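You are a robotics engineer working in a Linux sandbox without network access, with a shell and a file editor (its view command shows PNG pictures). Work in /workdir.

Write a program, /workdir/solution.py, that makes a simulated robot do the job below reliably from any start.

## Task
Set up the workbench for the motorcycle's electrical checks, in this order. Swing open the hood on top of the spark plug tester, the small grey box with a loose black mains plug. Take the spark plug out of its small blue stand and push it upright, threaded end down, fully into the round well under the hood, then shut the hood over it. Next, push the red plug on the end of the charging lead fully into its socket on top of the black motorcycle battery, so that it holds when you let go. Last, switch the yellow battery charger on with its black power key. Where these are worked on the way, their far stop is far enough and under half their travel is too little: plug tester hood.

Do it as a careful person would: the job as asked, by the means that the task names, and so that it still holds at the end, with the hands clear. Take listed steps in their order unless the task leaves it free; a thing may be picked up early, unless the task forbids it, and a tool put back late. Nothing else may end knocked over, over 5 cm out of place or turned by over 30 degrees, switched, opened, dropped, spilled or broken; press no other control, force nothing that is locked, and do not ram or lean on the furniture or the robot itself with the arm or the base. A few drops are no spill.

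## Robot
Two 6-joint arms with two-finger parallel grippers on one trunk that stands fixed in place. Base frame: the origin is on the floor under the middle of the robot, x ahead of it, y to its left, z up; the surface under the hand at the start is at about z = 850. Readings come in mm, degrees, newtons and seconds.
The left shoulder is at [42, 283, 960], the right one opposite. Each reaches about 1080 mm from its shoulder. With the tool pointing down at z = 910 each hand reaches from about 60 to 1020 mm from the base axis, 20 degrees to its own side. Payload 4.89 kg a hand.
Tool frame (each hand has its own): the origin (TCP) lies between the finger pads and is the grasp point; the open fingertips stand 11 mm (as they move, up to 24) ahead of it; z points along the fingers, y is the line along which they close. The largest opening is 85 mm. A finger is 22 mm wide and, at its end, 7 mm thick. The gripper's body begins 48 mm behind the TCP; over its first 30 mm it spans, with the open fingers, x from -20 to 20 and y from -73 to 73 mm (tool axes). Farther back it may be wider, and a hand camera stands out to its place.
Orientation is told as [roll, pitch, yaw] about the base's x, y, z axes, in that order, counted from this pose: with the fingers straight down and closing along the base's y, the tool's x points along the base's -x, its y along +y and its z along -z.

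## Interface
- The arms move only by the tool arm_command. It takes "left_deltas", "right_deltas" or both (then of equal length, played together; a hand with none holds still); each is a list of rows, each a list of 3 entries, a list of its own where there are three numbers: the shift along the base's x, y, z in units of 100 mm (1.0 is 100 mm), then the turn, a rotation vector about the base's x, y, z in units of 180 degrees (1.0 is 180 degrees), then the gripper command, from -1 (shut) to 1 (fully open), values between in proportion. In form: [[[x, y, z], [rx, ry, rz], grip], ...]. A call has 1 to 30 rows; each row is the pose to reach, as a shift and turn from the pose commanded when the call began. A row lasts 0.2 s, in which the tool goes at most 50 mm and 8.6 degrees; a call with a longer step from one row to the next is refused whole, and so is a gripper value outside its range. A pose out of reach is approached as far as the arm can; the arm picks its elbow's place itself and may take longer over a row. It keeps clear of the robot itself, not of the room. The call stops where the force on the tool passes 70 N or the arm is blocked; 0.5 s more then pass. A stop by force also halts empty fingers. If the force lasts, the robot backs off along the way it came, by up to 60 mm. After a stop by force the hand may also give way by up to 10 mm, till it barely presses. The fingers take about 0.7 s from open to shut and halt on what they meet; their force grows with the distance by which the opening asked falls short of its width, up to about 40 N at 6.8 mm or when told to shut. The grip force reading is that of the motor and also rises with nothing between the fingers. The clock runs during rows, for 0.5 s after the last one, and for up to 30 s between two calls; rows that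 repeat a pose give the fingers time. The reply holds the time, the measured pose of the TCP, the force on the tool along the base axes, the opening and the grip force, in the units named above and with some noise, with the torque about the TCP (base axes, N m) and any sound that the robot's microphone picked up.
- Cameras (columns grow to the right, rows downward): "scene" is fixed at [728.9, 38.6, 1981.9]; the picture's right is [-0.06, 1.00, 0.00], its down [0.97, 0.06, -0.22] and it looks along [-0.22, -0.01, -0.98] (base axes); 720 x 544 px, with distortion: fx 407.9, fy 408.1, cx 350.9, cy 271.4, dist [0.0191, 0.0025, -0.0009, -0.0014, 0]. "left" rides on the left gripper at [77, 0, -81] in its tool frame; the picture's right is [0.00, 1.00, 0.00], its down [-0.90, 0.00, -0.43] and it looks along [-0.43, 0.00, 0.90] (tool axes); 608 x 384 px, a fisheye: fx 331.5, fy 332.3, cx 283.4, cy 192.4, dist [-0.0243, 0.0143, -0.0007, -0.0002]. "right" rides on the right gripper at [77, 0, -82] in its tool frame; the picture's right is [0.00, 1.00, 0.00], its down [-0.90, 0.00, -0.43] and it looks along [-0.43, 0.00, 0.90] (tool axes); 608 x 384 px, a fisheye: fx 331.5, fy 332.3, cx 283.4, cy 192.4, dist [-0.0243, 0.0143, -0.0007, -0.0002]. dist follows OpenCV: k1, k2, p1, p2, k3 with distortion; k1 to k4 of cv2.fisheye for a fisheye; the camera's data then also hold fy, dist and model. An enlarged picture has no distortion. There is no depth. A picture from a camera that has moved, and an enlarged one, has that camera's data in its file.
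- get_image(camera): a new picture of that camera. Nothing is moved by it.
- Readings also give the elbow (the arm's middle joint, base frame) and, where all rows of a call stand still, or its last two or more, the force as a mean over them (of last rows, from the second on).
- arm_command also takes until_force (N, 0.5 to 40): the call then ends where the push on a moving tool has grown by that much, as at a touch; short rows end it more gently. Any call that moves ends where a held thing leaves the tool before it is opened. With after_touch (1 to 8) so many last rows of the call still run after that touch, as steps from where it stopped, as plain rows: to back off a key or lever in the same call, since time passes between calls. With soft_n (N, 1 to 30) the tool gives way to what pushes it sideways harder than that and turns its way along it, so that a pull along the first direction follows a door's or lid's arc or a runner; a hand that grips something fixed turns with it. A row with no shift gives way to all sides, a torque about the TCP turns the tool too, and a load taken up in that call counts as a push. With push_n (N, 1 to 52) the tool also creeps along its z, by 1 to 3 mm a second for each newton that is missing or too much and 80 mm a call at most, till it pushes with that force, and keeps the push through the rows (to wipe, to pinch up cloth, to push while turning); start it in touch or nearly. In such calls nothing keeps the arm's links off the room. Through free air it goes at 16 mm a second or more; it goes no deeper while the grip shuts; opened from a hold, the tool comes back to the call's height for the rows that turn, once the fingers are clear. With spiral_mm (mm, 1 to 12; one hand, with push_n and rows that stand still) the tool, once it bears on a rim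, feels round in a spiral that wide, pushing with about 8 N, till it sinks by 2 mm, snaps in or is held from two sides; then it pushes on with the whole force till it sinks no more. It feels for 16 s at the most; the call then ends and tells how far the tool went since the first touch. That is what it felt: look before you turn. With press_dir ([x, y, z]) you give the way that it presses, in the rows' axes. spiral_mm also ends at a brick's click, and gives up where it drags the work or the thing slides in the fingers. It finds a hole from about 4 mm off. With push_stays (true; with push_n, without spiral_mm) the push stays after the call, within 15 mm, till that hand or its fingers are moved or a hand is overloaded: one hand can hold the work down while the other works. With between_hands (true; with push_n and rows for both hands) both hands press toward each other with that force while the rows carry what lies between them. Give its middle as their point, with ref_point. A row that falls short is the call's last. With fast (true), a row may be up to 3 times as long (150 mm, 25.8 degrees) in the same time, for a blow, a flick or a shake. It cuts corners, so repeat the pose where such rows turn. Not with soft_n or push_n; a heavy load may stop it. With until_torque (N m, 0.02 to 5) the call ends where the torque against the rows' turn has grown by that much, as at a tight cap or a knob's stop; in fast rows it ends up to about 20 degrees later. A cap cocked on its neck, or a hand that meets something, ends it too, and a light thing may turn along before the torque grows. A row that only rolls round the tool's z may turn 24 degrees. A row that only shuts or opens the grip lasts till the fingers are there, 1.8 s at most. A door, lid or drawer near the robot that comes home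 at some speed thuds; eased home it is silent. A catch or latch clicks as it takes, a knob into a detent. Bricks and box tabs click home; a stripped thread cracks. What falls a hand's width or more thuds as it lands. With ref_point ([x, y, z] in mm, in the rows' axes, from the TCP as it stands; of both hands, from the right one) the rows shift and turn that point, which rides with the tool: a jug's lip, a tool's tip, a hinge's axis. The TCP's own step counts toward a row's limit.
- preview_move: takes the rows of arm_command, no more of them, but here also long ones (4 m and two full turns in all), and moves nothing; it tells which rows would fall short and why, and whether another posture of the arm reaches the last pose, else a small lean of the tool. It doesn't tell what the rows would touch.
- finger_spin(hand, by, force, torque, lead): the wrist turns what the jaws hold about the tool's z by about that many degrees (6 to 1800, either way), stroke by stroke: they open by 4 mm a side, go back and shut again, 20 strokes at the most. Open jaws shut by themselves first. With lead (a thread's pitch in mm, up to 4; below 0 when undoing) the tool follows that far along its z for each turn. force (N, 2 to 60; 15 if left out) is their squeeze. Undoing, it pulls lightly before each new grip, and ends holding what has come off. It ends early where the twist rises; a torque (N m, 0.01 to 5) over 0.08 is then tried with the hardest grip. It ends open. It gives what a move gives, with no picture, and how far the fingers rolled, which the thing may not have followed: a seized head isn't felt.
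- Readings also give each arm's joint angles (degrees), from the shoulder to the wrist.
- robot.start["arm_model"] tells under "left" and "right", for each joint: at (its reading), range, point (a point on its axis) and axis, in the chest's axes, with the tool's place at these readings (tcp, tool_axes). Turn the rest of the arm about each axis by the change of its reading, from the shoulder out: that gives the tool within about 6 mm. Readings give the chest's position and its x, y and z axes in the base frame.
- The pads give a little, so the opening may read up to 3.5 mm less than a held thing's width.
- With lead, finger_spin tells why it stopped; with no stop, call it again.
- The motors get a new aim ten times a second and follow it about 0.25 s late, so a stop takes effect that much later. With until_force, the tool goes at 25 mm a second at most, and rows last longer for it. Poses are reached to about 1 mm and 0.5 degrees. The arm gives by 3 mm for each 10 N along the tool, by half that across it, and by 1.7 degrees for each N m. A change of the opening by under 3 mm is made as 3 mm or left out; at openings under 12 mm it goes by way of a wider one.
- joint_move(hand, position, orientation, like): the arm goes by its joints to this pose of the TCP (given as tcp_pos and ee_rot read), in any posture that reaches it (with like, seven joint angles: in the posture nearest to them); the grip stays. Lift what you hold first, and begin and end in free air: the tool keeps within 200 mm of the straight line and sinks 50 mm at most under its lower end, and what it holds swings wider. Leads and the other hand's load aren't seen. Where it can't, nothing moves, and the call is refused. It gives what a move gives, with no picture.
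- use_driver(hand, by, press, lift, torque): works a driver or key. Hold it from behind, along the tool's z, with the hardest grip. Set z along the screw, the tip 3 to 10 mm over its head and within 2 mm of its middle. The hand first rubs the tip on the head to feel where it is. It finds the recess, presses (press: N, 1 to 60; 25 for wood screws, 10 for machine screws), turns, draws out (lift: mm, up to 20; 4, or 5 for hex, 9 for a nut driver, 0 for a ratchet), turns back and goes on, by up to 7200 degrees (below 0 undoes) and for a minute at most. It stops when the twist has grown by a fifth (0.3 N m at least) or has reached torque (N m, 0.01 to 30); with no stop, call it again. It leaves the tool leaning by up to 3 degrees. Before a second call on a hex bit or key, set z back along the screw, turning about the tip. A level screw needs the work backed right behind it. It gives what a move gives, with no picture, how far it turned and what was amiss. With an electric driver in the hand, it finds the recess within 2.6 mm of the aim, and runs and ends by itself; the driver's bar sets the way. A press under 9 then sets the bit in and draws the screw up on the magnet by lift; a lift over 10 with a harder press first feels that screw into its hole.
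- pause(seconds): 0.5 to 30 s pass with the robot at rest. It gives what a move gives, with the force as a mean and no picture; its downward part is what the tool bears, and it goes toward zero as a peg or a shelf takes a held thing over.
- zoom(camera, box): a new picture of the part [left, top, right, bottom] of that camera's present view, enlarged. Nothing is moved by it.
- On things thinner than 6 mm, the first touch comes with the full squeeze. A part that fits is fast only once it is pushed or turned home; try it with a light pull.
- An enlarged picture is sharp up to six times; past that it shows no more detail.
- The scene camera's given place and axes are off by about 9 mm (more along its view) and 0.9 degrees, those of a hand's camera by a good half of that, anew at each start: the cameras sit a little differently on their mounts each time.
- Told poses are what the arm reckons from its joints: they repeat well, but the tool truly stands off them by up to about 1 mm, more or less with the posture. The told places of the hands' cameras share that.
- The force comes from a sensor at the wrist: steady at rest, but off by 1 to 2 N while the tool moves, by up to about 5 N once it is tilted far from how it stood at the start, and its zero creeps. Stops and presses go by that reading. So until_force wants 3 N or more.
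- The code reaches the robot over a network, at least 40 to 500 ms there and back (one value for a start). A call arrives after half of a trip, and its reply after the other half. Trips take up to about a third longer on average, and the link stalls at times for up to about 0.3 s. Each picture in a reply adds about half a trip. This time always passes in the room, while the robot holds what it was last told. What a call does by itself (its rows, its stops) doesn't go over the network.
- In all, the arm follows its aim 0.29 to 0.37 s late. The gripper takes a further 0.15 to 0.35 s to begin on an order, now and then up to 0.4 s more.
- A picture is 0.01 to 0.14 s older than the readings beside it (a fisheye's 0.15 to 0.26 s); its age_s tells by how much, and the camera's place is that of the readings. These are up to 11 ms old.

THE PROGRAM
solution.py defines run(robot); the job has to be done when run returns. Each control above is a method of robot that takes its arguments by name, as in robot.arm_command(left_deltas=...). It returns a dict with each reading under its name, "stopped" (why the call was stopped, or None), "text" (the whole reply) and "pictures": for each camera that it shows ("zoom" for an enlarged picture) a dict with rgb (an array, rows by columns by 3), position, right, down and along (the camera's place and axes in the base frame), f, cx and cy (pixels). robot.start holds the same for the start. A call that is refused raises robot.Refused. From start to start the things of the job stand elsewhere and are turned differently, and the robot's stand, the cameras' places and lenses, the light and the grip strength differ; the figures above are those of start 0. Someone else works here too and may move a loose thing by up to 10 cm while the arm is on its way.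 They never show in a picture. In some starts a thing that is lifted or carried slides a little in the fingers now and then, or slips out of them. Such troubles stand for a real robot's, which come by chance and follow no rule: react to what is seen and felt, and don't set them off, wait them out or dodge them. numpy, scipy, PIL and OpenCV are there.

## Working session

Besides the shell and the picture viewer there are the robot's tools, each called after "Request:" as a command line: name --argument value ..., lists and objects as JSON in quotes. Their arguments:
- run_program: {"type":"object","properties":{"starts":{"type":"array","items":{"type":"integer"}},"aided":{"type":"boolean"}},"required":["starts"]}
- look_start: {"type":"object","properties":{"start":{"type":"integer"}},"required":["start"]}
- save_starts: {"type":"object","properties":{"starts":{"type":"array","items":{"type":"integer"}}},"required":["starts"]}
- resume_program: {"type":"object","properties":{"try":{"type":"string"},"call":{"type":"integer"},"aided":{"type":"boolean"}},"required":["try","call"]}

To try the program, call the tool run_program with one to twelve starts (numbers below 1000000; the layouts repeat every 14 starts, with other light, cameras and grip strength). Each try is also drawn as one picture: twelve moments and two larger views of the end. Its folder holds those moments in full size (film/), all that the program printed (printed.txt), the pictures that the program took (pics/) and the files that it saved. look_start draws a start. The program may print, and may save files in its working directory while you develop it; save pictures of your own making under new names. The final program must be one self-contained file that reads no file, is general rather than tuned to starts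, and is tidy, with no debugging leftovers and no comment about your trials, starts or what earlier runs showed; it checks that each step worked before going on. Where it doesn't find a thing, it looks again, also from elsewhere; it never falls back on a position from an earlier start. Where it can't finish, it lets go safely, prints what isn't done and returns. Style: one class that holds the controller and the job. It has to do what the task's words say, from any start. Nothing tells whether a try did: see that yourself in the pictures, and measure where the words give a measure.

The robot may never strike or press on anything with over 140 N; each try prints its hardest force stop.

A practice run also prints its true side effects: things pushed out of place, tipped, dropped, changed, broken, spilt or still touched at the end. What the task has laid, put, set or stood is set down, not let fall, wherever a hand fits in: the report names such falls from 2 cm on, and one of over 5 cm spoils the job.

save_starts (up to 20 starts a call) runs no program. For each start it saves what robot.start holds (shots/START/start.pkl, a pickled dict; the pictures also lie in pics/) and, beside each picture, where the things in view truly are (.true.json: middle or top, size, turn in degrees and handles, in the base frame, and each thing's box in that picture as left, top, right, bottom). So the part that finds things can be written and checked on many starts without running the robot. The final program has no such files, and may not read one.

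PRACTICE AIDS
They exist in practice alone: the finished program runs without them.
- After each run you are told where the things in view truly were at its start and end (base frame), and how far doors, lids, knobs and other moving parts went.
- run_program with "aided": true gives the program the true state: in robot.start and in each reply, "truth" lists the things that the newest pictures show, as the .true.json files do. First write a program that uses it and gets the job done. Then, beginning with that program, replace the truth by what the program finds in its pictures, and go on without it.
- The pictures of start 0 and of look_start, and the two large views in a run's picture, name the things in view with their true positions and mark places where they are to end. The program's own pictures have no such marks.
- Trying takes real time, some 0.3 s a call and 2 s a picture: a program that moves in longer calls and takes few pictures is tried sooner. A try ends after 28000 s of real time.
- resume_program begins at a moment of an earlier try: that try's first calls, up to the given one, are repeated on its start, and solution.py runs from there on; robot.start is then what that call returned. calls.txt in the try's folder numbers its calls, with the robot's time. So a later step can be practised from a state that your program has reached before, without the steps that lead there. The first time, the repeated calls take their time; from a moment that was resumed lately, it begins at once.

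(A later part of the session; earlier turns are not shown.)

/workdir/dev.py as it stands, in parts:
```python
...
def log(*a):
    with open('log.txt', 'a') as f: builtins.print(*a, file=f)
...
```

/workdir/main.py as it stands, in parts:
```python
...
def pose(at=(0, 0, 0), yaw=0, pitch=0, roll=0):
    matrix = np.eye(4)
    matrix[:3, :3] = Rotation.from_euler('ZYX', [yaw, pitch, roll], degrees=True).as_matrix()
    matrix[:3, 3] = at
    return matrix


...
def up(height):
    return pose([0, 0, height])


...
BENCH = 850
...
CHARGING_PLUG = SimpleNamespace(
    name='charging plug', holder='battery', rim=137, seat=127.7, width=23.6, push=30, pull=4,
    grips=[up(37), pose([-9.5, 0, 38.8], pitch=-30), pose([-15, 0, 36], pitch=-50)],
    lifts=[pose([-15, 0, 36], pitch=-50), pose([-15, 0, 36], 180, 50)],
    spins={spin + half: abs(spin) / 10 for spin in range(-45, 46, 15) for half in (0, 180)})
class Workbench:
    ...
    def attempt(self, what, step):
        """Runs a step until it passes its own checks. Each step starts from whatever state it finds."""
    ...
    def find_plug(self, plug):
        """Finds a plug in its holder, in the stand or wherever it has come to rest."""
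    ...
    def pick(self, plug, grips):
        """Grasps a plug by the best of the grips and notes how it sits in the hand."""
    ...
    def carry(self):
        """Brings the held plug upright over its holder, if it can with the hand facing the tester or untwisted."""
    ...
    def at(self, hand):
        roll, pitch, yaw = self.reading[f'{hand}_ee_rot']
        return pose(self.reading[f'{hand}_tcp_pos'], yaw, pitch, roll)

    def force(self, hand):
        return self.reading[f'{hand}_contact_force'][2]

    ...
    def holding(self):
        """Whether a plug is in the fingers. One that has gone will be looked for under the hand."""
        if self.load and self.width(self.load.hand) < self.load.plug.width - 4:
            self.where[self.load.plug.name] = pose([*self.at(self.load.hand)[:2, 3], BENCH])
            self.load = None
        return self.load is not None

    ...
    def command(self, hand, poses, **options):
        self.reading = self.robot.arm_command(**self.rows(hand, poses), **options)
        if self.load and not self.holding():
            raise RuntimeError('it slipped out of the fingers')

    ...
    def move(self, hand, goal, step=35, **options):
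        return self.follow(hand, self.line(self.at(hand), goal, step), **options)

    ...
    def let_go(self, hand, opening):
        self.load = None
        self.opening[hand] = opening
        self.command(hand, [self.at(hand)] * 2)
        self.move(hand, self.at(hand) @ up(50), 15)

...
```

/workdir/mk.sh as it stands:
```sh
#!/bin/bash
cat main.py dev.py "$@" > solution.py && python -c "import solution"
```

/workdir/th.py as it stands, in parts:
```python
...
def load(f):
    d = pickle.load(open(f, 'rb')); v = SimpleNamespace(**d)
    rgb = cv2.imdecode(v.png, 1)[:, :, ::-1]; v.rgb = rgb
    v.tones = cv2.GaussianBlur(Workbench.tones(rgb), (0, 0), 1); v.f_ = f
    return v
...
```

Request:
run_program --starts '[2007,2004,1,8]' --aided true

```text
start 2007: the program ran to its end; ended at 435 s after 333 calls; force stops 0; side effects: none; picture: runs/036_start2007/film.png
truly, at the start (base frame, mm): plug tester hood middle [385.0, -50.0, 973.0], turned to -0.0 degrees (shut 0.0, open 80.0); spark plug middle [420.0, 193.0, 896.0], turned -90.0 degrees; plug tester well top [400.0, -50.0, 910.0], turned -90.0 degrees; motorcycle battery middle [657.0, 165.0, 921.0], turned 88.0 degrees; charger power key middle [935.0, 108.0, 924.0], slid to -0.0 (shut 0.0, open 2.0); plug test key middle [310.0, -99.0, 911.0], slid to -0.0 (shut 0.0, open 2.0); spark plug tester middle [364.0, -50.0, 889.0], turned -90.0 degrees; spark plug tester cord middle [391.0, -159.0, 868.0]; spark plug tester plug middle [440.0, -200.0, 871.0], turned -90.0 degrees; spark plug stand middle [420.0, 170.0, 861.0], turned -90.0 degrees; sponge middle [530.0, -205.0, 866.0]; copper paste tin middle [525.0, 260.0, 863.0], turned -90.0 degrees
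truly, at the end (base frame, mm): plug tester hood middle [385.0, -50.0, 973.0], turned to -0.0 degrees (shut 0.0, open 80.0); spark plug middle [420.0, 193.0, 896.0], turned -90.0 degrees; plug tester well top [400.0, -50.0, 910.0], turned -90.0 degrees; motorcycle battery middle [657.0, 165.0, 921.0], turned 88.0 degrees; charger power key middle [935.0, 108.0, 924.0], slid to -0.0 (shut 0.0, open 2.0); charging plug middle [656.0, 165.0, 993.0], turned -87.0 degrees; charging lead middle [807.0, 193.0, 897.0]; spanner middle [580.0, 120.0, 854.0], turned -90.0 degrees; bronze bush middle [720.0, 350.0, 890.0], slid to 0.0 (shut 0.0, open 26.0); copper paste tin middle [525.0, 260.0, 863.0], turned -90.0 degrees; radiator cap middle [635.0, 330.0, 856.0], turned -90.0 degrees; suspension rocker middle [720.0, 350.0, 864.0], turned -90.0 degrees; charger voltage slider middle [936.0, 173.0, 930.0], slid to 24.0 (shut 0.0, open 24.0); press ram middle [910.0, 390.0, 1045.0], slid to 0.0 (shut 0.0, open 36.0); front sprocket middle [700.0, -70.0, 854.0], turned -90.0 degrees; spark plug stand middle [420.0, 170.0, 861.0], turned -90.0 degrees
truly, parts that move: plug tester hood turns from 0 (shut) to 80 (open) degrees: -0 at the start, -0 to -0 on the way, -0 at the end; charger power key slides from 0 (shut) to 2 (open) mm: -0 at the start, -0 to -0 on the way, -0 at the end; plug test key slides from 0 (shut) to 2 (open) mm: -0 at the start, -0 to -0 on the way, -0 at the end; bronze bush slides from 0 (shut) to 26 (open) mm: 0 at the start, 0 to 0 on the way, 0 at the end; press ram slides from 0 (shut) to 36 (open) mm: 0 at the start, 0 to 0 on the way, 0 at the end; press lever turns from 0 (shut) to 114 (open) degrees: 0 at the start, 0 to 0 on the way, 0 at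 the end; bath timer dial turns from 0 (shut) to 90 (open) degrees: 0 at the start, 0 to 0 on the way, 0 at the end; bath start key slides from 0 (shut) to 2 (open) mm: -0 at the start, -0 to -0 on the way, -0 at the end
Could not plug: it has swung between the fingers
Could not plug: it has swung between the fingers
Could not plug: it has swung between the fingers
Could not plug: it has swung between the fingers

start 2004: the program ran to its end; ended at 513 s after 346 calls; force stops 0; side effects: none; picture: runs/036_start2004/film.png
truly, at the start (base frame, mm): plug tester hood middle [385.0, -100.0, 973.0], turned to -0.0 degrees (shut 0.0, open 80.0); spark plug middle [420.0, 143.0, 896.0], turned -90.0 degrees; motorcycle battery middle [690.0, 87.0, 921.0], turned -179.0 degrees; charger power key middle [935.0, 58.0, 924.0], slid to -0.0 (shut 0.0, open 2.0); plug test key middle [310.0, -149.0, 911.0], slid to -0.0 (shut 0.0, open 2.0); spark plug tester middle [364.0, -100.0, 889.0], turned -90.0 degrees; spark plug tester cord middle [391.0, -209.0, 868.0]; spark plug tester plug middle [440.0, -250.0, 871.0], turned -90.0 degrees
truly, at the end (base frame, mm): plug tester hood middle [385.0, -100.0, 973.0], turned to -0.0 degrees (shut 0.0, open 80.0); spark plug middle [420.0, 143.0, 896.0], turned -90.0 degrees; plug tester well top [400.0, -100.0, 910.0], turned -90.0 degrees; motorcycle battery middle [690.0, 87.0, 921.0], turned -179.0 degrees; charger power key middle [935.0, 58.0, 924.0], slid to -0.0 (shut 0.0, open 2.0); charging plug middle [689.0, 87.0, 993.0], turned -88.0 degrees; charging lead middle [814.0, 140.0, 908.0]; spanner middle [580.0, 70.0, 854.0], turned -90.0 degrees; charger voltage slider middle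 [936.0, 123.0, 930.0], slid to 24.0 (shut 0.0, open 24.0); bronze bush middle [720.0, 300.0, 890.0], slid to 0.0 (shut 0.0, open 26.0); radiator cap middle [635.0, 280.0, 856.0], turned -90.0 degrees; suspension rocker middle [720.0, 300.0, 864.0], turned -90.0 degrees; copper paste tin middle [525.0, 210.0, 863.0], turned -90.0 degrees; front sprocket middle [700.0, -120.0, 854.0], turned -90.0 degrees; press ram middle [910.0, 340.0, 1045.0], slid to 0.0 (shut 0.0, open 36.0); bath timer dial middle [812.0, -155.0, 914.0], turned to 0.0 degrees (shut 0.0, open 90.0)
truly, parts that move: plug tester hood turns from 0 (shut) to 80 (open) degrees: -0 at the start, -0 to -0 on the way, -0 at the end; charger power key slides from 0 (shut) to 2 (open) mm: -0 at the start, -0 to -0 on the way, -0 at the end; plug test key slides from 0 (shut) to 2 (open) mm: -0 at the start, -0 to -0 on the way, -0 at the end; press ram slides from 0 (shut) to 36 (open) mm: 0 at the start, 0 to 0 on the way, 0 at the end; bronze bush slides from 0 (shut) to 26 (open) mm: 0 at the start, 0 to 0 on the way, 0 at the end; bath start key slides from 0 (shut) to 2 (open) mm: -0 at the start, -0 to -0 on the way, -0 at the end; bath timer dial turns from 0 (shut) to 90 (open) degrees: 0 at the start, 0 to 0 on the way, 0 at the end; charger voltage slider slides from 0 (shut) to 24 (open) mm: 24 at the start, 24 to 24 on the way, 24 at the end
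Could not plug: it has swung between the fingers
Could not plug: the battery is no longer where it was
Could not plug: it has swung between the fingers
Could not plug: it has swung between the fingers

start 1: the program ran to its end; ended at 586 s after 417 calls; force stops 0; side effects: charge plug is still touched; picture: runs/036_start1/film.png
truly, at the start (base frame, mm): plug tester hood middle [385.0, -50.0, 973.0], turned to -0.0 degrees (shut 0.0, open 80.0); spark plug middle [420.0, 193.0, 896.0], turned -90.0 degrees; plug tester well top [400.0, -50.0, 910.0], turned -90.0 degrees; motorcycle battery middle [684.0, 176.0, 921.0], turned 89.0 degrees; charger power key middle [935.0, 108.0, 924.0], slid to -0.0 (shut 0.0, open 2.0); plug test key middle [310.0, -99.0, 911.0], slid to -0.0 (shut 0.0, open 2.0); spark plug tester plug middle [440.0, -200.0, 871.0], turned -90.0 degrees; spark plug tester middle [364.0, -50.0, 889.0], turned -90.0 degrees; spark plug tester cord middle [391.0, -159.0, 868.0]; sponge middle [530.0, -205.0, 866.0]; wire brush middle [625.0, -110.0, 870.0], turned -90.0 degrees; float bowl middle [700.0, -178.0, 867.0], turned -80.0 degrees; front sprocket middle [700.0, -70.0, 854.0], turned -90.0 degrees; spark plug stand middle [420.0, 170.0, 861.0], turned -90.0 degrees; copper paste tin middle [525.0, 260.0, 863.0], turned -90.0 degrees; spanner middle [580.0, 120.0, 854.0], turned -90.0 degrees
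truly, at the end (base frame, mm): plug tester hood middle [385.0, -50.0, 973.0], turned to -0.0 degrees (shut 0.0, open 80.0); spark plug middle [420.0, 193.0, 896.0], turned -90.0 degrees; plug tester well top [400.0, -50.0, 910.0], turned -90.0 degrees; motorcycle battery middle [682.0, 176.0, 921.0], turned 89.0 degrees; charger power key middle [935.0, 108.0, 924.0], slid to -0.0 (shut 0.0, open 2.0); charging plug middle [645.0, 217.0, 1025.0], turned -89.0 degrees; copper paste tin middle [525.0, 260.0, 863.0], turned -90.0 degrees; radiator cap middle [635.0, 330.0, 856.0], turned -90.0 degrees; spanner middle [580.0, 120.0, 854.0], turned -90.0 degrees; charging lead middle [803.0, 210.0, 906.0]; bronze bush middle [720.0, 350.0, 890.0], slid to 0.0 (shut 0.0, open 26.0); suspension rocker middle [720.0, 350.0, 864.0], turned -90.0 degrees; spark plug stand middle [420.0, 170.0, 861.0], turned -90.0 degrees; charger voltage slider middle [936.0, 173.0, 930.0], slid to 24.0 (shut 0.0, open 24.0); press ram middle [910.0, 390.0, 1045.0], slid to 0.0 (shut 0.0, open 36.0); front sprocket middle [700.0, -70.0, 854.0], turned -90.0 degrees
truly, parts that move: plug tester hood turns from 0 (shut) to 80 (open) degrees: -0 at the start, -0 to -0 on the way, -0 at the end; charger power key slides from 0 (shut) to 2 (open) mm: -0 at the start, -0 to -0 on the way, -0 at the end; plug test key slides from 0 (shut) to 2 (open) mm: -0 at the start, -0 to -0 on the way, -0 at the end; bronze bush slides from 0 (shut) to 26 (open) mm: 0 at the start, 0 to 0 on the way, 0 at the end; press ram slides from 0 (shut) to 36 (open) mm: 0 at the start, 0 to 0 on the way, 0 at the end; press lever turns from 0 (shut) to 114 (open) degrees: 0 at the start, 0 to 0 on the way, 0 at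 the end; bath timer dial turns from 0 (shut) to 90 (open) degrees: 0 at the start, 0 to 0 on the way, 0 at the end; bath start key slides from 0 (shut) to 2 (open) mm: -0 at the start, -0 to -0 on the way, -0 at the end
Could not plug: it has swung between the fingers
Could not plug: it has swung between the fingers
Could not plug: it has swung between the fingers
Could not plug: it has swung between the fingers
Could not plug: the charging plug stands 3 mm proud or does not hold
Could not plug: it has swung between the fingers
Could not plug: it has swung between the fingers
Could not plug: it has swung between the fingers
Could not plug: the charging plug stands 10 mm proud or does not hold
Could not plug: it has swung between the fingers
Could not plug: it has swung between the fingers

start 8: the program ran to its end; ended at 557 s after 385 calls; force stops 0; side effects: none; picture: runs/036_start8/film.png
truly, at the start (base frame, mm): plug tester hood middle [385.0, 0.0, 973.0], turned to -0.0 degrees (shut 0.0, open 80.0); spark plug middle [420.0, 242.0, 896.0], turned -90.0 degrees; plug tester well top [400.0, 0.0, 910.0], turned -90.0 degrees; motorcycle battery middle [681.0, 233.0, 921.0], turned -103.0 degrees; charger power key middle [935.0, 158.0, 924.0], slid to -0.0 (shut 0.0, open 2.0); plug test key middle [310.0, -49.0, 911.0], slid to -0.0 (shut 0.0, open 2.0); spark plug tester middle [364.0, 0.0, 889.0], turned -90.0 degrees; spark plug tester plug middle [440.0, -150.0, 871.0], turned -90.0 degrees; spark plug tester cord middle [391.0, -109.0, 868.0]; copper paste tin middle [525.0, 310.0, 863.0], turned -90.0 degrees; sponge middle [530.0, -155.0, 866.0]; spark plug stand middle [420.0, 220.0, 861.0], turned -90.0 degrees
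truly, at the end (base frame, mm): plug tester hood middle [385.0, 0.0, 973.0], turned to -0.0 degrees (shut 0.0, open 80.0); spark plug middle [420.0, 242.0, 896.0], turned -90.0 degrees; plug tester well top [400.0, 0.0, 910.0], turned -90.0 degrees; motorcycle battery middle [679.0, 233.0, 921.0], turned -103.0 degrees; charger power key middle [935.0, 158.0, 924.0], slid to -0.0 (shut 0.0, open 2.0); charging plug middle [679.0, 233.0, 993.0], turned -87.0 degrees; charging lead middle [826.0, 250.0, 895.0]; bronze bush middle [720.0, 400.0, 890.0], slid to 0.0 (shut 0.0, open 26.0); spanner middle [580.0, 170.0, 854.0], turned -90.0 degrees; radiator cap middle [635.0, 380.0, 856.0], turned -90.0 degrees; suspension rocker middle [720.0, 400.0, 864.0], turned -90.0 degrees; charger voltage slider middle [936.0, 223.0, 930.0], slid to 24.0 (shut 0.0, open 24.0); press ram middle [910.0, 440.0, 1045.0], slid to 0.0 (shut 0.0, open 36.0); copper paste tin middle [525.0, 310.0, 863.0], turned -90.0 degrees; lid middle [540.0, -700.0, 1065.0], turned 180.0 degrees; press lever middle [986.0, 390.0, 1190.0], turned to 0.0 degrees (shut 0.0, open 114.0)
truly, parts that move: plug tester hood turns from 0 (shut) to 80 (open) degrees: -0 at the start, -0 to -0 on the way, -0 at the end; charger power key slides from 0 (shut) to 2 (open) mm: -0 at the start, -0 to -0 on the way, -0 at the end; plug test key slides from 0 (shut) to 2 (open) mm: -0 at the start, -0 to -0 on the way, -0 at the end; bronze bush slides from 0 (shut) to 26 (open) mm: 0 at the start, 0 to 0 on the way, 0 at the end; press ram slides from 0 (shut) to 36 (open) mm: 0 at the start, 0 to 0 on the way, 0 at the end; press lever turns from 0 (shut) to 114 (open) degrees: 0 at the start, 0 to 0 on the way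, 0 at the end; bath timer dial turns from 0 (shut) to 90 (open) degrees: 0 at the start, 0 to 0 on the way, 0 at the end; bath start key slides from 0 (shut) to 2 (open) mm: -0 at the start, -0 to -0 on the way, -0 at the end
Could not plug: it has swung between the fingers
Could not plug: it has swung between the fingers
Could not plug: it has swung between the fingers
Could not plug: it has swung between the fingers
Could not plug: the charging plug is not seen to sit in the battery
```

```bash
cd /workdir; cp main.py solution.py; for s in 1 8; do echo "--- $s"; sed -n '/PIVOT/,$p' runs/036_start$s/log.txt | grep -v 'check l battery\|spot l\|ease' | cut -c1-190; done
```

```text
--- 1
PIVOT charging plug -27.3
== #62 plug
  v25 #72 check l charging plug q0.15 NO [684.3 176.3 971.3] [-116.1    0.     0.2] err [-65.7 141.3 121.3] tilt 0
  v27 #78 check l charging plug q0.89  [750.3  35.6 851.9] [-1.3 -0.6  0.1] err [0.1 0.6 1.9] tilt 0
  v29 #84 measure charging plug q0.81 [750.4  35.6 850.4] [-1.2  0.   0. ] tilt 0 err [0.4 0.6 0.4] tilt 0 -90.0
  choose left [744.4  32.2 885.8] [ 28.8 -27.3   0. ] clear 17.2
  v30 #91 check l charging plug q0.93  [750.5  35.5 850.4] [-4.  -0.1  0. ] err [0.4 0.4 0.4] tilt 0
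  choose left [ 684.5  176.2 1039.3] [29.2 -0.1 -0.4] clear 15.0
  v31 #100 check l charging plug q0.93  [ 626.9  189.2 1013.7] [ -6.9  21.4 -13.2] err [ 0.6  0.  -0.7] tilt 27
     hold lean 0 -> 25 [-8.1 -4.6  1.7] before err [ 3.   1.7 -0.9] tilt 27
!! Could not plug: it has swung between the fingers
  choose left [ 677.4  176.9 1038.2] [ -0.1 -25.2  -2. ] clear 5.7
  v34 #112 check l charging plug q0.67  [ 649.1  215.  1011.3] [-29.4   0.1  -0. ] err [ 1.1 -0.   0.3] tilt 3
     hold lean 25 -> 25 [-0.  -0.1 -0.2] before err [1.2 0.  0.4] tilt 3
   #119 l [ 678.8  177.3 1021.2] [ -1.9 -24.8  -0.3] F [-0.1  0.  -1.1] w 23.9  stopped in row 12 (left hand): touch; the commanded pose now lies on t
   #120 l [ 678.5  177.1 1014.6] [ -1.5 -26.   -0.5] F [-2.   1.4 30. ] w 23.9 PUSH  heard: snap
   TRUTH {'centre': [685.0, 176.0, 993.0], 'yaw': -120.0, 'tilt': 3, 'foot_top_z': [978.0, 1009.0]}
  v39 #137 check l charging plug q0.82  [684.  176.3 981.4] [-32.   -0.2  -0.5] err [-1.   0.5  3.4] tilt 3
RESULT True {'centre': [685.0, 176.0, 993.0], 'yaw': -120.0, 'tilt': 3, 'foot_top_z': [978.0, 1009.0]}
PIVOT charging plug -13.6
== #137 plug
  v42 #145 check l charging plug q0.81  [684.1 176.2 980.3] [-32.2  -0.3  -0.5] err [-0.9  0.3  2.3] tilt 3
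  v44 #151 measure charging plug q0.70 [685.2 176.6 978.4] [-31.9   0.    0. ] tilt 0 err [0.2 0.6 0.4] tilt 3 -120.0
  choose left [ 682.2  178.5 1015. ] [-31.9 -13.6   0. ] clear 2.9
  v45 #157 check l charging plug q0.85  [685.2 176.7 978.4] [-32.1   0.   -0. ] err [0.2 0.7 0.4] tilt 3
   #161 l [ 682.3  177.8 1039.9] [  0.2 -13.3 -31.9] F [ 0.2  0.3 -1.4] w 24.4   heard: pop
  choose left [ 684.3  175.3 1039.7] [-31.9   0.2   0.2] clear 15.1
  v46 #166 check l charging plug q0.80  [ 671.2  230.9 1012.3] [-32.8  14.8  -0. ] err [ 1.4 -0.2 -1.2] tilt 15
     hold lean -0 -> 15 [-4.6 -0.1 -0. ] before err [ 2.2 -0.5 -0.7] tilt 15
!! Could not plug: it has swung between the fingers
  choose left [ 679.3  176.1 1039.8] [ -0.1 -14.8  -0.1] clear 9.3
  v49 #178 check l charging plug q0.92  [ 647.3  216.2 1012.9] [1.2 5.1 0. ] err [ 0.7  0.2 -0.2] tilt 2
     hold lean 15 -> 20 [-1.6 -0.2  0.6] before err [ 1.   0.4 -0.7] tilt 2
   #185 l [ 678.6  176.9 1021.5] [ -0.4 -19.7   0.1] F [ 0.2  0.7 -1.3] w 23.9  stopped in row 12 (left hand): touch; the commanded pose now lies on t
   #186 l [ 678.9  176.3 1014.3] [ -0.4 -20.7   0.1] F [ 0.4  2.2 29. ] w 23.9 PUSH  heard: snap
   TRUTH {'centre': [685.0, 176.0, 993.0], 'yaw': -88.0, 'tilt': 2, 'foot_top_z': [978.0, 1009.0]}
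  v54 #203 check l charging plug q0.79  [683.9 176.5 980.4] [ 0.6 -0.  -0.2] err [-1.1  0.5  2.4] tilt 1
RESULT True {'centre': [685.0, 176.0, 993.0], 'yaw': -88.0, 'tilt': 1, 'foot_top_z': [978.0, 1009.0]}
PIVOT charging plug 16.3
== #203 plug
  v57 #211 check l charging plug q0.80  [684.  176.4 979.6] [ 0.6 -0.1 -0.3] err [-1.   0.5  1.6] tilt 1
  v59 #217 measure charging plug q0.75 [684.5 176.3 978.3] [0.5 0.  0. ] tilt 0 err [-0.5  0.3  0.3] tilt 1 -88.0
  choose left [ 688.7  176.4 1014.7] [ 0.5 16.3  0. ] clear 2.4
  v60 #223 check l charging plug q0.79  [684.6 176.3 978.3] [ 0.8  0.  -0. ] err [-0.4  0.3  0.3] tilt 1
   #227 l [ 689.2  176.  1039.3] [ 0.2 16.4  0.3] F [ 0.7  0.1 -1.3] w 23.9   heard: pop
  choose left [ 684.2  176.1 1038.3] [ 0.3 -0.   0.1] clear 15.1
  v61 #232 check l charging plug q0.85  [ 656.9  215.7 1010.1] [  0.7 -14.7  -0. ] err [ 2.1 -0.3 -2.4] tilt 18
     hold lean 0 -> -15 [ 7.8 -0.2 -2.1] before err [-2.  -0.2  0.1] tilt 18
!! Could not plug: it has swung between the fingers
  choose left [ 686.6  176.4 1041. ] [ 0.1 14.5  0.1] clear 9.4
  v64 #244 check l charging plug q0.84  [ 649.   216.4 1012.8] [ 1.  -0.2 -0.5] err [ 0.9 -0.5 -3.2] tilt 3
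     hold lean -15 -> -15 [ 0.  -0.4  0.2] before err [ 0.9 -0.3 -3.4] tilt 3
   #251 l [ 686.4  175.8 1020.4] [ 0.5 14.9  0.1] F [ 0.3 -0.4 -0.1] w 23.9  stopped in row 14 (left hand): touch; the commanded pose now lies on t
   #252 l [ 686.7  175.9 1014.1] [ 0.4 14.7  0. ] F [-0.4  2.  29.2] w 23.9 PUSH  heard: snap
   TRUTH {'centre': [683.0, 176.0, 993.0], 'yaw': -88.0, 'tilt': 2, 'foot_top_z': [978.0, 1009.0]}
  v69 #269 check l charging plug q0.70  [683.8 176.2 977.2] [-105.1    0.2    0.2] err [ 0.8  0.2 -0.8] tilt 2
RESULT True {'centre': [683.0, 176.0, 993.0], 'yaw': -88.0, 'tilt': 2, 'foot_top_z': [978.0, 1009.0]}
PIVOT charging plug -29.1
== #269 plug
  v72 #277 check l charging plug q0.76  [684.  176.1 976.7] [ 0.2 -0.1  0. ] err [ 1.   0.1 -1.3] tilt 2
  v74 #283 measure charging plug q0.77 [682.6 176.3 979. ] [0.4 0.  0. ] tilt 0 err [-0.4  0.3  1. ] tilt 2 -88.0
  choose left [ 675.3  176.2 1014.1] [  0.4 -29.1  -0. ] clear 1.4
  v75 #289 check l charging plug q0.90  [682.2 176.2 979. ] [-0.5 -0.   0. ] err [-0.8  0.2  1. ] tilt 2
   #293 l [ 674.6  175.9 1038.5] [ -0.3 -29.    0.7] F [-0.6  1.  -1.8] w 23.9   heard: pop
  choose left [ 683.2  175.9 1039.3] [ 0.7  0.1 -0.3] clear 15.0
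  v76 #298 check l charging plug q0.92  [ 641.1  215.4 1011.1] [ 1.  24.7  0. ] err [ 2.4  0.5 -2.2] tilt 27
     hold lean -0 -> 25 [-7.6 -0.3 -1. ] before err [3.7 0.7 0.2] tilt 27
!! Could not plug: it has swung between the fingers
  choose left [ 674.2  175.5 1039.6] [ -0.1 -24.7   0. ] clear 6.2
  v79 #310 check l charging plug q0.79  [ 650.1  215.1 1012.5] [ 4.  -0.3 -0. ] err [ 3.   0.1 -1.5] tilt 2
     hold lean 25 -> 25 [ 0.  -0.2 -0.1] before err [ 3.   0.4 -1.4] tilt 2
   #317 l [ 674.5  176.3 1024.5] [ -0.2 -24.3   0.2] F [ 0.1  0.2 -0.3] w 23.9  stopped in row 11 (left hand): touch; the commanded pose now lies on t
   #318 l [ 679.5  176.3 1015.8] [ -0.4 -26.3   0.3] F [13.4  1.8 28.1] w 23.9 PUSH 
   #322 l [ 678.7  175.5 1015.8] [  1.4 -25.3  -0.5] F [-0.1  0.1  1.1] w 23.9 PUSH stopped in row 12 (left hand): it sank and bears again, or is held fro
   TRUTH {'centre': [687.0, 176.0, 1000.0], 'yaw': -89.0, 'tilt': 31, 'foot_top_z': [980.0, 1019.0]}
!! Could not plug: the charging plug stands 3 mm proud or does not hold
  choose left [ 672.2  176.  1039.7] [  0.2 -24.6  -0.1] clear 6.3
  v84 #337 check l charging plug q0.77  [ 635.8  216.4 1018.6] [ 9.5 34.7  2.8] err [-0.7  1.1 -1.1] tilt 31
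     hold lean 25 -> 60 [-11.5   0.9   6.3] before err [ 2.3  0.2 -4.6] tilt 31
!! Could not plug: it has swung between the fingers
  choose left [ 665.8  173.6 1028.6] [ -0.  -59.4   5.3] clear 4.3
  v87 #350 check l charging plug q0.92  [ 653.2  216.2 1015.8] [ 16.1 -15.   -1.4] err [1.3 0.5 1.3] tilt 4
     hold lean 60 -> 45 [ 6.  -1.1  3.3] before err [-0.9  0.9 -1.5] tilt 4
!! Could not plug: it has swung between the fingers
  choose left [ 666.5  175.2 1030.4] [  0.2 -44.5   1.9] clear 3.1
  v90 #363 check l charging plug q0.89  [ 643.7  216.2 1011.3] [12.3  9.7  2.2] err [1.3 0.1 0.1] tilt 12
     hold lean 45 -> 54 [-3.3  0.7 -0.6] before err [2.1 0.3 0.9] tilt 12
!! Could not plug: it has swung between the fingers
  choose left [ 664.8  175.5 1028.4] [  0.2 -54.4   1.7] clear 3.8
  v93 #376 check l charging plug q0.94  [ 647.2  215.9 1012.4] [12.6 -0.1  0.2] err [ 1.1 -0.2  0.4] tilt 2
     hold lean 54 -> 54 [-0.1 -0.   0. ] before err [ 1.2 -0.2  0.4] tilt 2
   #383 l [ 665.6  175.3 1011.7] [  0.9 -54.4   0.3] F [-0.4  0.2 -1.6] w 23.9  stopped in row 12 (left hand): touch; the commanded pose now lies on t
   #384 l [ 664.8  175.3 1010.5] [  0.6 -56.4   0.7] F [-1.7  2.4 30.8] w 23.9 PUSH 
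   #389 l [ 663.5  174.9 1009.8] [  0.5 -59.6   2.5] F [0.5 1.2 1.5] w 23.9 PUSH stopped in row 12 (left hand): it sank and bears again, or is held fro
   TRUTH {'centre': [681.0, 176.0, 1002.0], 'yaw': -86.0, 'tilt': 3, 'foot_top_z': [986.0, 1018.0]}
!! Could not plug: the charging plug stands 10 mm proud or does not hold
  choose left [ 665.   175.5 1028.4] [ -0.  -54.3   1.5] clear 3.8
  v98 #404 check l charging plug q0.93  [ 650.7  216.6 1013.5] [13.3 -9.9 -1.8] err [2.  0.4 1.3] tilt 2
     hold lean 54 -> 44 [ 3.7 -0.8  1.2] before err [0.8 0.6 0.3] tilt 2
!! Could not plug: it has swung between the fingers
  choose left [ 666.   175.8 1030.5] [  0.3 -44.3   0.9] clear 3.3
  v101 #417 check l charging plug q0.84  [ 643.   217.1 1011. ] [12.7  9.6  2.4] err [0.6 0.  0.7] tilt 12
     hold lean 44 -> 54 [-3.8  1.  -0.5] before err [ 2.  -0.1  1.4] tilt 12
!! Could not plug: it has swung between the fingers
RESULT False {'centre': [645.0, 217.0, 1025.0], 'yaw': -89.0, 'tilt': 12, 'foot_top_z': [1008.0, 1043.0]}
--- 8
PIVOT charging plug -19.7
== #62 plug
  v25 #72 check l charging plug q0.16 NO [680.7 233.1 972.9] [79.6  0.  -0.1] err [-69.4 148.1 122.9] tilt 0
  v27 #78 check l charging plug q0.87  [750.   85.2 851. ] [-1.8 -0.8  0.2] err [-0.2  0.1  1. ] tilt 0
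  v29 #84 measure charging plug q0.82 [750.2  85.3 849.2] [-1.4  0.   0. ] tilt 0 err [ 0.2  0.3 -0.8] tilt 0 -90.0
  choose left [746.5  81.8 885.3] [ 43.6 -19.7  -0. ] clear 25.8
  v30 #91 check l charging plug q0.90  [750.5  85.6 849.2] [-3.4 -0.   0.1] err [ 0.5  0.6 -0.8] tilt 0
  choose left [ 680.5  233.5 1039.7] [43.4  0.2  0.2] clear 15.1
  v31 #100 check l charging plug q0.99  [ 622.9  234.1 1013. ] [ -2.1  13.5 -14.2] err [ 1.4  1.7 -1.9] tilt 19
     hold lean -0 -> 20 [-4.6 -4.1  0.5] before err [ 2.5  2.1 -1.5] tilt 19
!! Could not plug: it has swung between the fingers
  choose left [ 674.4  232.7 1039.1] [  0.3 -19.7   0.7] clear 7.6
  v34 #112 check l charging plug q0.97  [ 643.6  272.4 1013.6] [-43.1   3.3  -3.7] err [ 0.9  0.5 -0.4] tilt 0
     hold lean 20 -> 25 [-1.9 -1.6  0.8] before err [ 2.   0.3 -1.2] tilt 0
   #119 l [ 674.   232.1 1020.4] [  1.2 -25.    0.4] F [-0.1 -0.8  1.3] w 23.7  stopped in row 12 (left hand): touch; the commanded pose now lies on t
   #120 l [ 673.5  232.2 1014.1] [  1.1 -26.    0.5] F [-1.9  1.2 30.6] w 23.7 PUSH  heard: snap
   TRUTH {'centre': [681.0, 232.0, 994.0], 'yaw': -126.0, 'tilt': 5, 'foot_top_z': [977.0, 1010.0]}
  v39 #136 check l charging plug q0.81  [680.4 232.4 981.8] [-37.5   0.6   0.7] err [-1.5  0.2  2.8] tilt 3
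RESULT True {'centre': [682.0, 232.0, 994.0], 'yaw': -126.0, 'tilt': 3, 'foot_top_z': [978.0, 1010.0]}
PIVOT charging plug -11.3
== #136 plug
  v42 #144 check l charging plug q0.81  [680.7 232.5 980.8] [-37.7   0.5   0.7] err [-1.3  0.3  1.8] tilt 3
  v44 #150 measure charging plug q0.67 [682.  232.2 978.5] [-36.8   0.    0. ] tilt 0 err [-0.   0.2 -0.5] tilt 3 -126.0
  choose left [ 679.6  234.  1015.2] [-36.8 -11.3   0. ] clear 3.4
  v45 #156 check l charging plug q0.82  [681.9 232.3 978.5] [-36.8   0.   -0. ] err [-0.1  0.3 -0.5] tilt 3
   #160 l [ 679.4  233.6 1040.5] [ -0.1 -11.4 -36.8] F [ 0.2 -0.3 -0.6] w 23.9   heard: pop
  choose left [ 680.2  233.4 1039.3] [-36.8  -0.3  -0.4] clear 15.0
  v46 #165 check l charging plug q0.89  [ 670.5  290.7 1014.3] [-33.1  25.1  -0.1] err [ 0.9  0.3 -0.1] tilt 13
     hold lean 0 -> 25 [-7.5  0.3  2.2] before err [ 1.3 -0.9 -0.9] tilt 13
!! Could not plug: it has swung between the fingers
  choose left [ 672.2  231.6 1036.7] [  0.  -25.3   1.5] clear 5.8
  v49 #177 check l charging plug q0.88  [ 647.7  273.1 1011.9] [ 1.9 -5.   0.2] err [ 0.4  1.  -0.1] tilt 12
     hold lean 25 -> 20 [ 1.4 -0.2 -0.2] before err [0.3 1.1 0.1] tilt 12
   #184 l [ 673.9  231.6 1022. ] [  1.4 -20.4   0.3] F [-0.7 -0.3  1.8] w 23.9  stopped in row 10 (left hand): touch; the commanded pose now lies on t
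   #185 l [ 673.7  231.7 1014.1] [  1.4 -21.3   0.3] F [-2.4  1.2 30.4] w 23.9 PUSH  heard: snap
   TRUTH {'centre': [681.0, 232.0, 994.0], 'yaw': -89.0, 'tilt': 5, 'foot_top_z': [977.0, 1010.0]}
  v54 #201 check l charging plug q0.75  [680.6 232.9 978.5] [-103.3    0.7   -0. ] err [-0.4  0.7 -0.5] tilt 5
RESULT True {'centre': [681.0, 232.0, 994.0], 'yaw': -89.0, 'tilt': 5, 'foot_top_z': [978.0, 1010.0]}
PIVOT charging plug 7.4
== #201 plug
  v57 #209 check l charging plug q0.76  [680.9 232.7 977.8] [-0.9 -0.1  0.6] err [-0.1  0.6 -1.2] tilt 5
  v59 #215 measure charging plug q0.78 [679.9 232.3 979. ] [0.2 0.  0. ] tilt 0 err [-1.1  0.3  0. ] tilt 5 -89.0
  choose left [ 681.9  232.3 1015.9] [ 0.2  7.4 -0. ] clear 4.6
  v60 #221 check l charging plug q0.82  [680.2 232.4 979. ] [-0.2  0.  -0. ] err [-0.8  0.4  0. ] tilt 5
   #225 l [ 681.7  231.7 1040.8] [0.2 7.7 0.6] F [-0.4 -0.2 -1.2] w 23.9   heard: pop
  choose left [ 680.9  233.2 1039.2] [0.6 0.2 0.3] clear 15.0
  v61 #230 check l charging plug q0.84  [ 650.4  273.  1010.6] [ -0.2 -10.3  -0.2] err [ 0.7  0.  -1.7] tilt 12
     hold lean -0 -> -10 [ 4.8  0.5 -1.2] before err [-1.4 -0.5 -0.3] tilt 12
!! Could not plug: it has swung between the fingers
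  choose left [ 682.9  232.5 1040.6] [-0.  10.4  0.5] clear 10.9
  v64 #242 check l charging plug q0.85  [ 645.4  273.  1012.1] [-1.   0.1  0.3] err [ 0.4 -0.1 -0.9] tilt 2
     hold lean -10 -> -10 [ 0.2 -0.   0.1] before err [ 0.1  0.  -1. ] tilt 2
   #249 l [ 682.3  233.1 1021.9] [ 0.  10.4 -0.1] F [ 0.5 -0.5 -1.4] w 23.9  stopped in row 12 (left hand): touch; the commanded pose now lies on t
   #250 l [ 683.4  232.8 1014.3] [ 0.1  9.9 -0.1] F [-1.6  0.7 29. ] w 23.9 PUSH  heard: snap
   TRUTH {'centre': [681.0, 233.0, 993.0], 'yaw': -90.0, 'tilt': 0, 'foot_top_z': [978.0, 1008.0]}
  v69 #266 check l charging plug q0.83  [680.5 233.2 979.4] [-1.8 -0.1  0. ] err [-0.5  0.2  1.4] tilt 0
RESULT True {'centre': [681.0, 233.0, 993.0], 'yaw': -90.0, 'tilt': 0, 'foot_top_z': [978.0, 1008.0]}
PIVOT charging plug -31.8
== #266 plug
  v72 #274 check l charging plug q0.82  [680.7 233.2 978.5] [-1.7 -0.1 -0. ] err [-0.3  0.2  0.5] tilt 0
  v74 #280 measure charging plug q0.69 [681.1 233.3 977.8] [-1.1  0.   0. ] tilt 0 err [ 0.1  0.3 -0.2] tilt 0 -90.0
  choose left [ 673.2  233.4 1012.6] [ -1.1 -31.8  -0. ] clear -0.0
  v75 #286 check l charging plug q0.90  [680.6 233.1 977.8] [-1. -0.  0.] err [-0.4  0.1 -0.2] tilt 0
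   #290 l [ 672.3  233.6 1037.9] [ -0.1 -31.4  -1.4] F [-0.6 -0.3  0.9] w 23.9   heard: pop
  choose left [ 680.5  233.2 1040.4] [-1.4  0.3 -0.3] clear 15.0
  v76 #295 check l charging plug q0.96  [ 636.1  274.8 1014.3] [-1.3 34.4  0.5] err [ 1.5  0.5 -1.3] tilt 31
     hold lean -0 -> 34 [-11.    0.1   2.4] before err [ 4.   0.5 -1.1] tilt 31
!! Could not plug: it has swung between the fingers
  choose left [ 669.5  233.4 1037.7] [  0.4 -34.4  -0.6] clear 4.1
  v79 #307 check l charging plug q0.99  [ 648.   272.9 1011.5] [ 0.8 -5.2 -0.1] err [ 2.7 -0.1 -0.6] tilt 3
     hold lean 34 -> 29 [ 2.   0.  -0.7] before err [ 2.1 -0.2  0.2] tilt 3
   #314 l [ 671.3  233.3 1023.9] [ -0.5 -29.3   0.3] F [-0.4 -0.3  2.5] w 23.9  stopped in row 11 (left hand): touch; the commanded pose now lies on t
   #315 l [ 675.2  233.1 1015.1] [ -0.6 -31.3   0.4] F [10.9  0.7 29.2] w 23.9 PUSH 
   TRUTH {'centre': [683.0, 233.0, 997.0], 'yaw': -87.0, 'tilt': 21, 'foot_top_z': [978.0, 1015.0]}
  v84 #331 check l charging plug q0.51  [679.1 233.3 992. ] [-114.9   -0.4   -0.4] err [-3.8  0.4 10. ] tilt 21
!! Could not plug: the charging plug is not seen to sit in the battery
  v87 #339 check l charging plug q0.57  [679.3 233.  989.2] [92.8  0.3  0.4] err [-3.6  0.1  7.2] tilt 21
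  v89 #345 measure charging plug q0.81 [676.6 233.1 983.2] [ 1.7 22.3 -0.2] tilt 22 err [-0.8  0.3  0. ] tilt 21 -87.0
  choose left [ 682.5  233.4 1022.7] [ 1.8 -7.7 -0.2] clear 11.2
  v90 #351 check l charging plug q0.95  [676.7 233.2 983.2] [ 0.2 22.2 -0.2] err [-0.6  0.2  0. ] tilt 21
  choose left [ 669.7  232.5 1040.9] [  1.8 -30.3   0. ] clear 4.9
  v91 #360 check l charging plug q0.97  [ 645.2  271.5 1011.1] [ 1.4 -4.8 -0.2] err [ 0.9  0.5 -0.9] tilt 1
     hold lean 30 -> 25 [ 2.7  0.2 -0.9] before err [-0.5  0.2  0. ] tilt 1
   #367 l [ 671.4  232.6 1024.8] [  0.6 -25.4   1.6] F [-0.4 -0.4  1.1] w 23.9  stopped in row 12 (left hand): touch; the commanded pose now lies on t
   #368 l [ 671.   232.5 1017.6] [  0.5 -27.    1.7] F [-4.4  1.2 31. ] w 23.9 PUSH  heard: snap
   TRUTH {'centre': [680.0, 233.0, 993.0], 'yaw': -87.0, 'tilt': 2, 'foot_top_z': [978.0, 1009.0]}
  v96 #385 check l charging plug q0.84  [678.9 232.8 980.4] [ 1.4 -0.   0.1] err [-0.1 -0.2  2.4] tilt 2
RESULT True {'centre': [679.0, 233.0, 993.0], 'yaw': -87.0, 'tilt': 2, 'foot_top_z': [978.0, 1009.0]}
```

```bash
cd /workdir; cat > exoff.py <<'E'


class Fault(Dev):
    def truth(s, tag):
        s.robot.get_image(camera='left'); t = s.robot.T
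        log('   TRUTH', tag, t['charging plug']['centre'], t['charging plug']['tilt'], 'batt', t['motorcycle battery']['centre'][:2], 'clock', s.reading['clock'])
    def run(s):
        plug = CHARGING_PLUG; hand = 'left'
        s.attempt('survey', s.survey)
        for off, rank in (((0, 0), 0), ((-3, 0), 0), ((3, 0), 0), ((0, 3), 0), ((-3, 0), 1), ((0, 0), 1), ((-2, -3), 1)):
            log('CASE', off, rank)
            def go():
                if not s.holding():
                    s.find_plug(plug); s.pick(plug, plug.grips[rank:rank + 1])
                s.carry()
            s.attempt('go', go); hand = s.load.hand
            s.command(hand, [pose([*off, 0]) @ s.at(hand)] * 4); s.truth('hover')
            proud = lambda: (s.at(hand) @ s.load.hold)[2, 3] - BENCH - plug.seat
            s.move(hand, up(-proud() - 6) @ s.at(hand), 2, until_force=4); s.truth('touch %.1f' % proud())
            s.command(hand, [s.at(hand)] * 12, push_n=plug.push, press_dir=[0, 0, -1], spiral_mm=4); s.truth('spiral %.1f' % proud())
            log('     ', [l[:300] for l in s.reading['text'].split('\n') if l.startswith('stopped')])
            s.command(hand, [s.at(hand)] * 12, push_n=plug.push, press_dir=[0, 0, -1]); s.truth('push %.1f' % proud())
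            for _ in range(5):
                if s.force(hand) < 1.5: break
                s.command(hand, [up(0.3 * s.force(hand)) @ s.at(hand)] * 5)
            s.let_go(hand, 45); s.truth('released')
Dev = Fault
E
./mk.sh exoff.py
```

```text
(no output)
```

Request:
run_program --starts '[1,8]' --aided true

```text
start 1: the program ran to its end; ended at 597 s after 426 calls; force stops 0; side effects: none; picture: runs/037_start1/film.png
truly, at the start (base frame, mm): plug tester hood middle [385.0, -50.0, 973.0], turned to -0.0 degrees (shut 0.0, open 80.0); spark plug middle [420.0, 193.0, 896.0], turned -90.0 degrees; plug tester well top [400.0, -50.0, 910.0], turned -90.0 degrees; motorcycle battery middle [684.0, 176.0, 921.0], turned 89.0 degrees; charger power key middle [935.0, 108.0, 924.0], slid to -0.0 (shut 0.0, open 2.0); plug test key middle [310.0, -99.0, 911.0], slid to -0.0 (shut 0.0, open 2.0); spark plug tester plug middle [440.0, -200.0, 871.0], turned -90.0 degrees; spark plug tester middle [364.0, -50.0, 889.0], turned -90.0 degrees; spark plug tester cord middle [391.0, -159.0, 868.0]; sponge middle [530.0, -205.0, 866.0]; wire brush middle [625.0, -110.0, 870.0], turned -90.0 degrees; float bowl middle [700.0, -178.0, 867.0], turned -80.0 degrees; front sprocket middle [700.0, -70.0, 854.0], turned -90.0 degrees; spark plug stand middle [420.0, 170.0, 861.0], turned -90.0 degrees; copper paste tin middle [525.0, 260.0, 863.0], turned -90.0 degrees; spanner middle [580.0, 120.0, 854.0], turned -90.0 degrees
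truly, at the end (base frame, mm): plug tester hood middle [385.0, -50.0, 973.0], turned to -0.0 degrees (shut 0.0, open 80.0); spark plug middle [420.0, 193.0, 896.0], turned -90.0 degrees; plug tester well top [400.0, -50.0, 910.0], turned -90.0 degrees; motorcycle battery middle [684.0, 175.0, 921.0], turned 89.0 degrees; charger power key middle [935.0, 108.0, 924.0], slid to -0.0 (shut 0.0, open 2.0); charging plug middle [683.0, 175.0, 993.0], turned -89.0 degrees; spanner middle [580.0, 120.0, 854.0], turned -90.0 degrees; charging lead middle [817.0, 199.0, 895.0]; copper paste tin middle [525.0, 260.0, 863.0], turned -90.0 degrees; bronze bush middle [720.0, 350.0, 890.0], slid to 0.0 (shut 0.0, open 26.0); radiator cap middle [635.0, 330.0, 856.0], turned -90.0 degrees; suspension rocker middle [720.0, 350.0, 864.0], turned -90.0 degrees; spark plug stand middle [420.0, 170.0, 861.0], turned -90.0 degrees; charger voltage slider middle [936.0, 173.0, 930.0], slid to 24.0 (shut 0.0, open 24.0); front sprocket middle [700.0, -70.0, 854.0], turned -90.0 degrees; press ram middle [910.0, 390.0, 1045.0], slid to 0.0 (shut 0.0, open 36.0)
truly, parts that move: plug tester hood turns from 0 (shut) to 80 (open) degrees: -0 at the start, -0 to -0 on the way, -0 at the end; charger power key slides from 0 (shut) to 2 (open) mm: -0 at the start, -0 to -0 on the way, -0 at the end; plug test key slides from 0 (shut) to 2 (open) mm: -0 at the start, -0 to -0 on the way, -0 at the end; bronze bush slides from 0 (shut) to 26 (open) mm: 0 at the start, 0 to 0 on the way, 0 at the end; press ram slides from 0 (shut) to 36 (open) mm: 0 at the start, 0 to 0 on the way, 0 at the end; press lever turns from 0 (shut) to 114 (open) degrees: 0 at the start, 0 to 0 on the way, 0 at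 the end; bath timer dial turns from 0 (shut) to 90 (open) degrees: 0 at the start, 0 to 0 on the way, 0 at the end; bath start key slides from 0 (shut) to 2 (open) mm: -0 at the start, -0 to -0 on the way, -0 at the end

start 8: the program ran to its end; ended at 663 s after 443 calls; force stops 0; side effects: none; picture: runs/037_start8/film.png
truly, at the start (base frame, mm): plug tester hood middle [385.0, 0.0, 973.0], turned to -0.0 degrees (shut 0.0, open 80.0); spark plug middle [420.0, 242.0, 896.0], turned -90.0 degrees; plug tester well top [400.0, 0.0, 910.0], turned -90.0 degrees; motorcycle battery middle [681.0, 233.0, 921.0], turned -103.0 degrees; charger power key middle [935.0, 158.0, 924.0], slid to -0.0 (shut 0.0, open 2.0); plug test key middle [310.0, -49.0, 911.0], slid to -0.0 (shut 0.0, open 2.0); spark plug tester middle [364.0, 0.0, 889.0], turned -90.0 degrees; spark plug tester plug middle [440.0, -150.0, 871.0], turned -90.0 degrees; spark plug tester cord middle [391.0, -109.0, 868.0]; copper paste tin middle [525.0, 310.0, 863.0], turned -90.0 degrees; sponge middle [530.0, -155.0, 866.0]; spark plug stand middle [420.0, 220.0, 861.0], turned -90.0 degrees
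truly, at the end (base frame, mm): plug tester hood middle [385.0, 0.0, 973.0], turned to -0.0 degrees (shut 0.0, open 80.0); spark plug middle [420.0, 242.0, 896.0], turned -90.0 degrees; plug tester well top [400.0, 0.0, 910.0], turned -90.0 degrees; motorcycle battery middle [681.0, 233.0, 921.0], turned -103.0 degrees; charger power key middle [935.0, 158.0, 924.0], slid to -0.0 (shut 0.0, open 2.0); charging plug middle [681.0, 233.0, 993.0], turned -88.0 degrees; spanner middle [580.0, 170.0, 854.0], turned -90.0 degrees; charging lead middle [820.0, 251.0, 894.0]; copper paste tin middle [525.0, 310.0, 863.0], turned -90.0 degrees; bronze bush middle [720.0, 400.0, 890.0], slid to 0.0 (shut 0.0, open 26.0); radiator cap middle [635.0, 380.0, 856.0], turned -90.0 degrees; suspension rocker middle [720.0, 400.0, 864.0], turned -90.0 degrees; spark plug stand middle [420.0, 220.0, 861.0], turned -90.0 degrees; charger voltage slider middle [936.0, 223.0, 930.0], slid to 24.0 (shut 0.0, open 24.0); front sprocket middle [700.0, -20.0, 854.0], turned -90.0 degrees; press ram middle [910.0, 440.0, 1045.0], slid to 0.0 (shut 0.0, open 36.0)
truly, parts that move: plug tester hood turns from 0 (shut) to 80 (open) degrees: -0 at the start, -0 to -0 on the way, -0 at the end; charger power key slides from 0 (shut) to 2 (open) mm: -0 at the start, -0 to -0 on the way, -0 at the end; plug test key slides from 0 (shut) to 2 (open) mm: -0 at the start, -0 to -0 on the way, -0 at the end; bronze bush slides from 0 (shut) to 26 (open) mm: 0 at the start, 0 to 0 on the way, 0 at the end; press ram slides from 0 (shut) to 36 (open) mm: 0 at the start, 0 to 0 on the way, 0 at the end; press lever turns from 0 (shut) to 114 (open) degrees: 0 at the start, 0 to 0 on the way, 0 at the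 end; bath timer dial turns from 0 (shut) to 90 (open) degrees: 0 at the start, 0 to 0 on the way, 0 at the end; bath start key slides from 0 (shut) to 2 (open) mm: -0 at the start, -0 to -0 on the way, -0 at the end
Could not go: something is in the way
```

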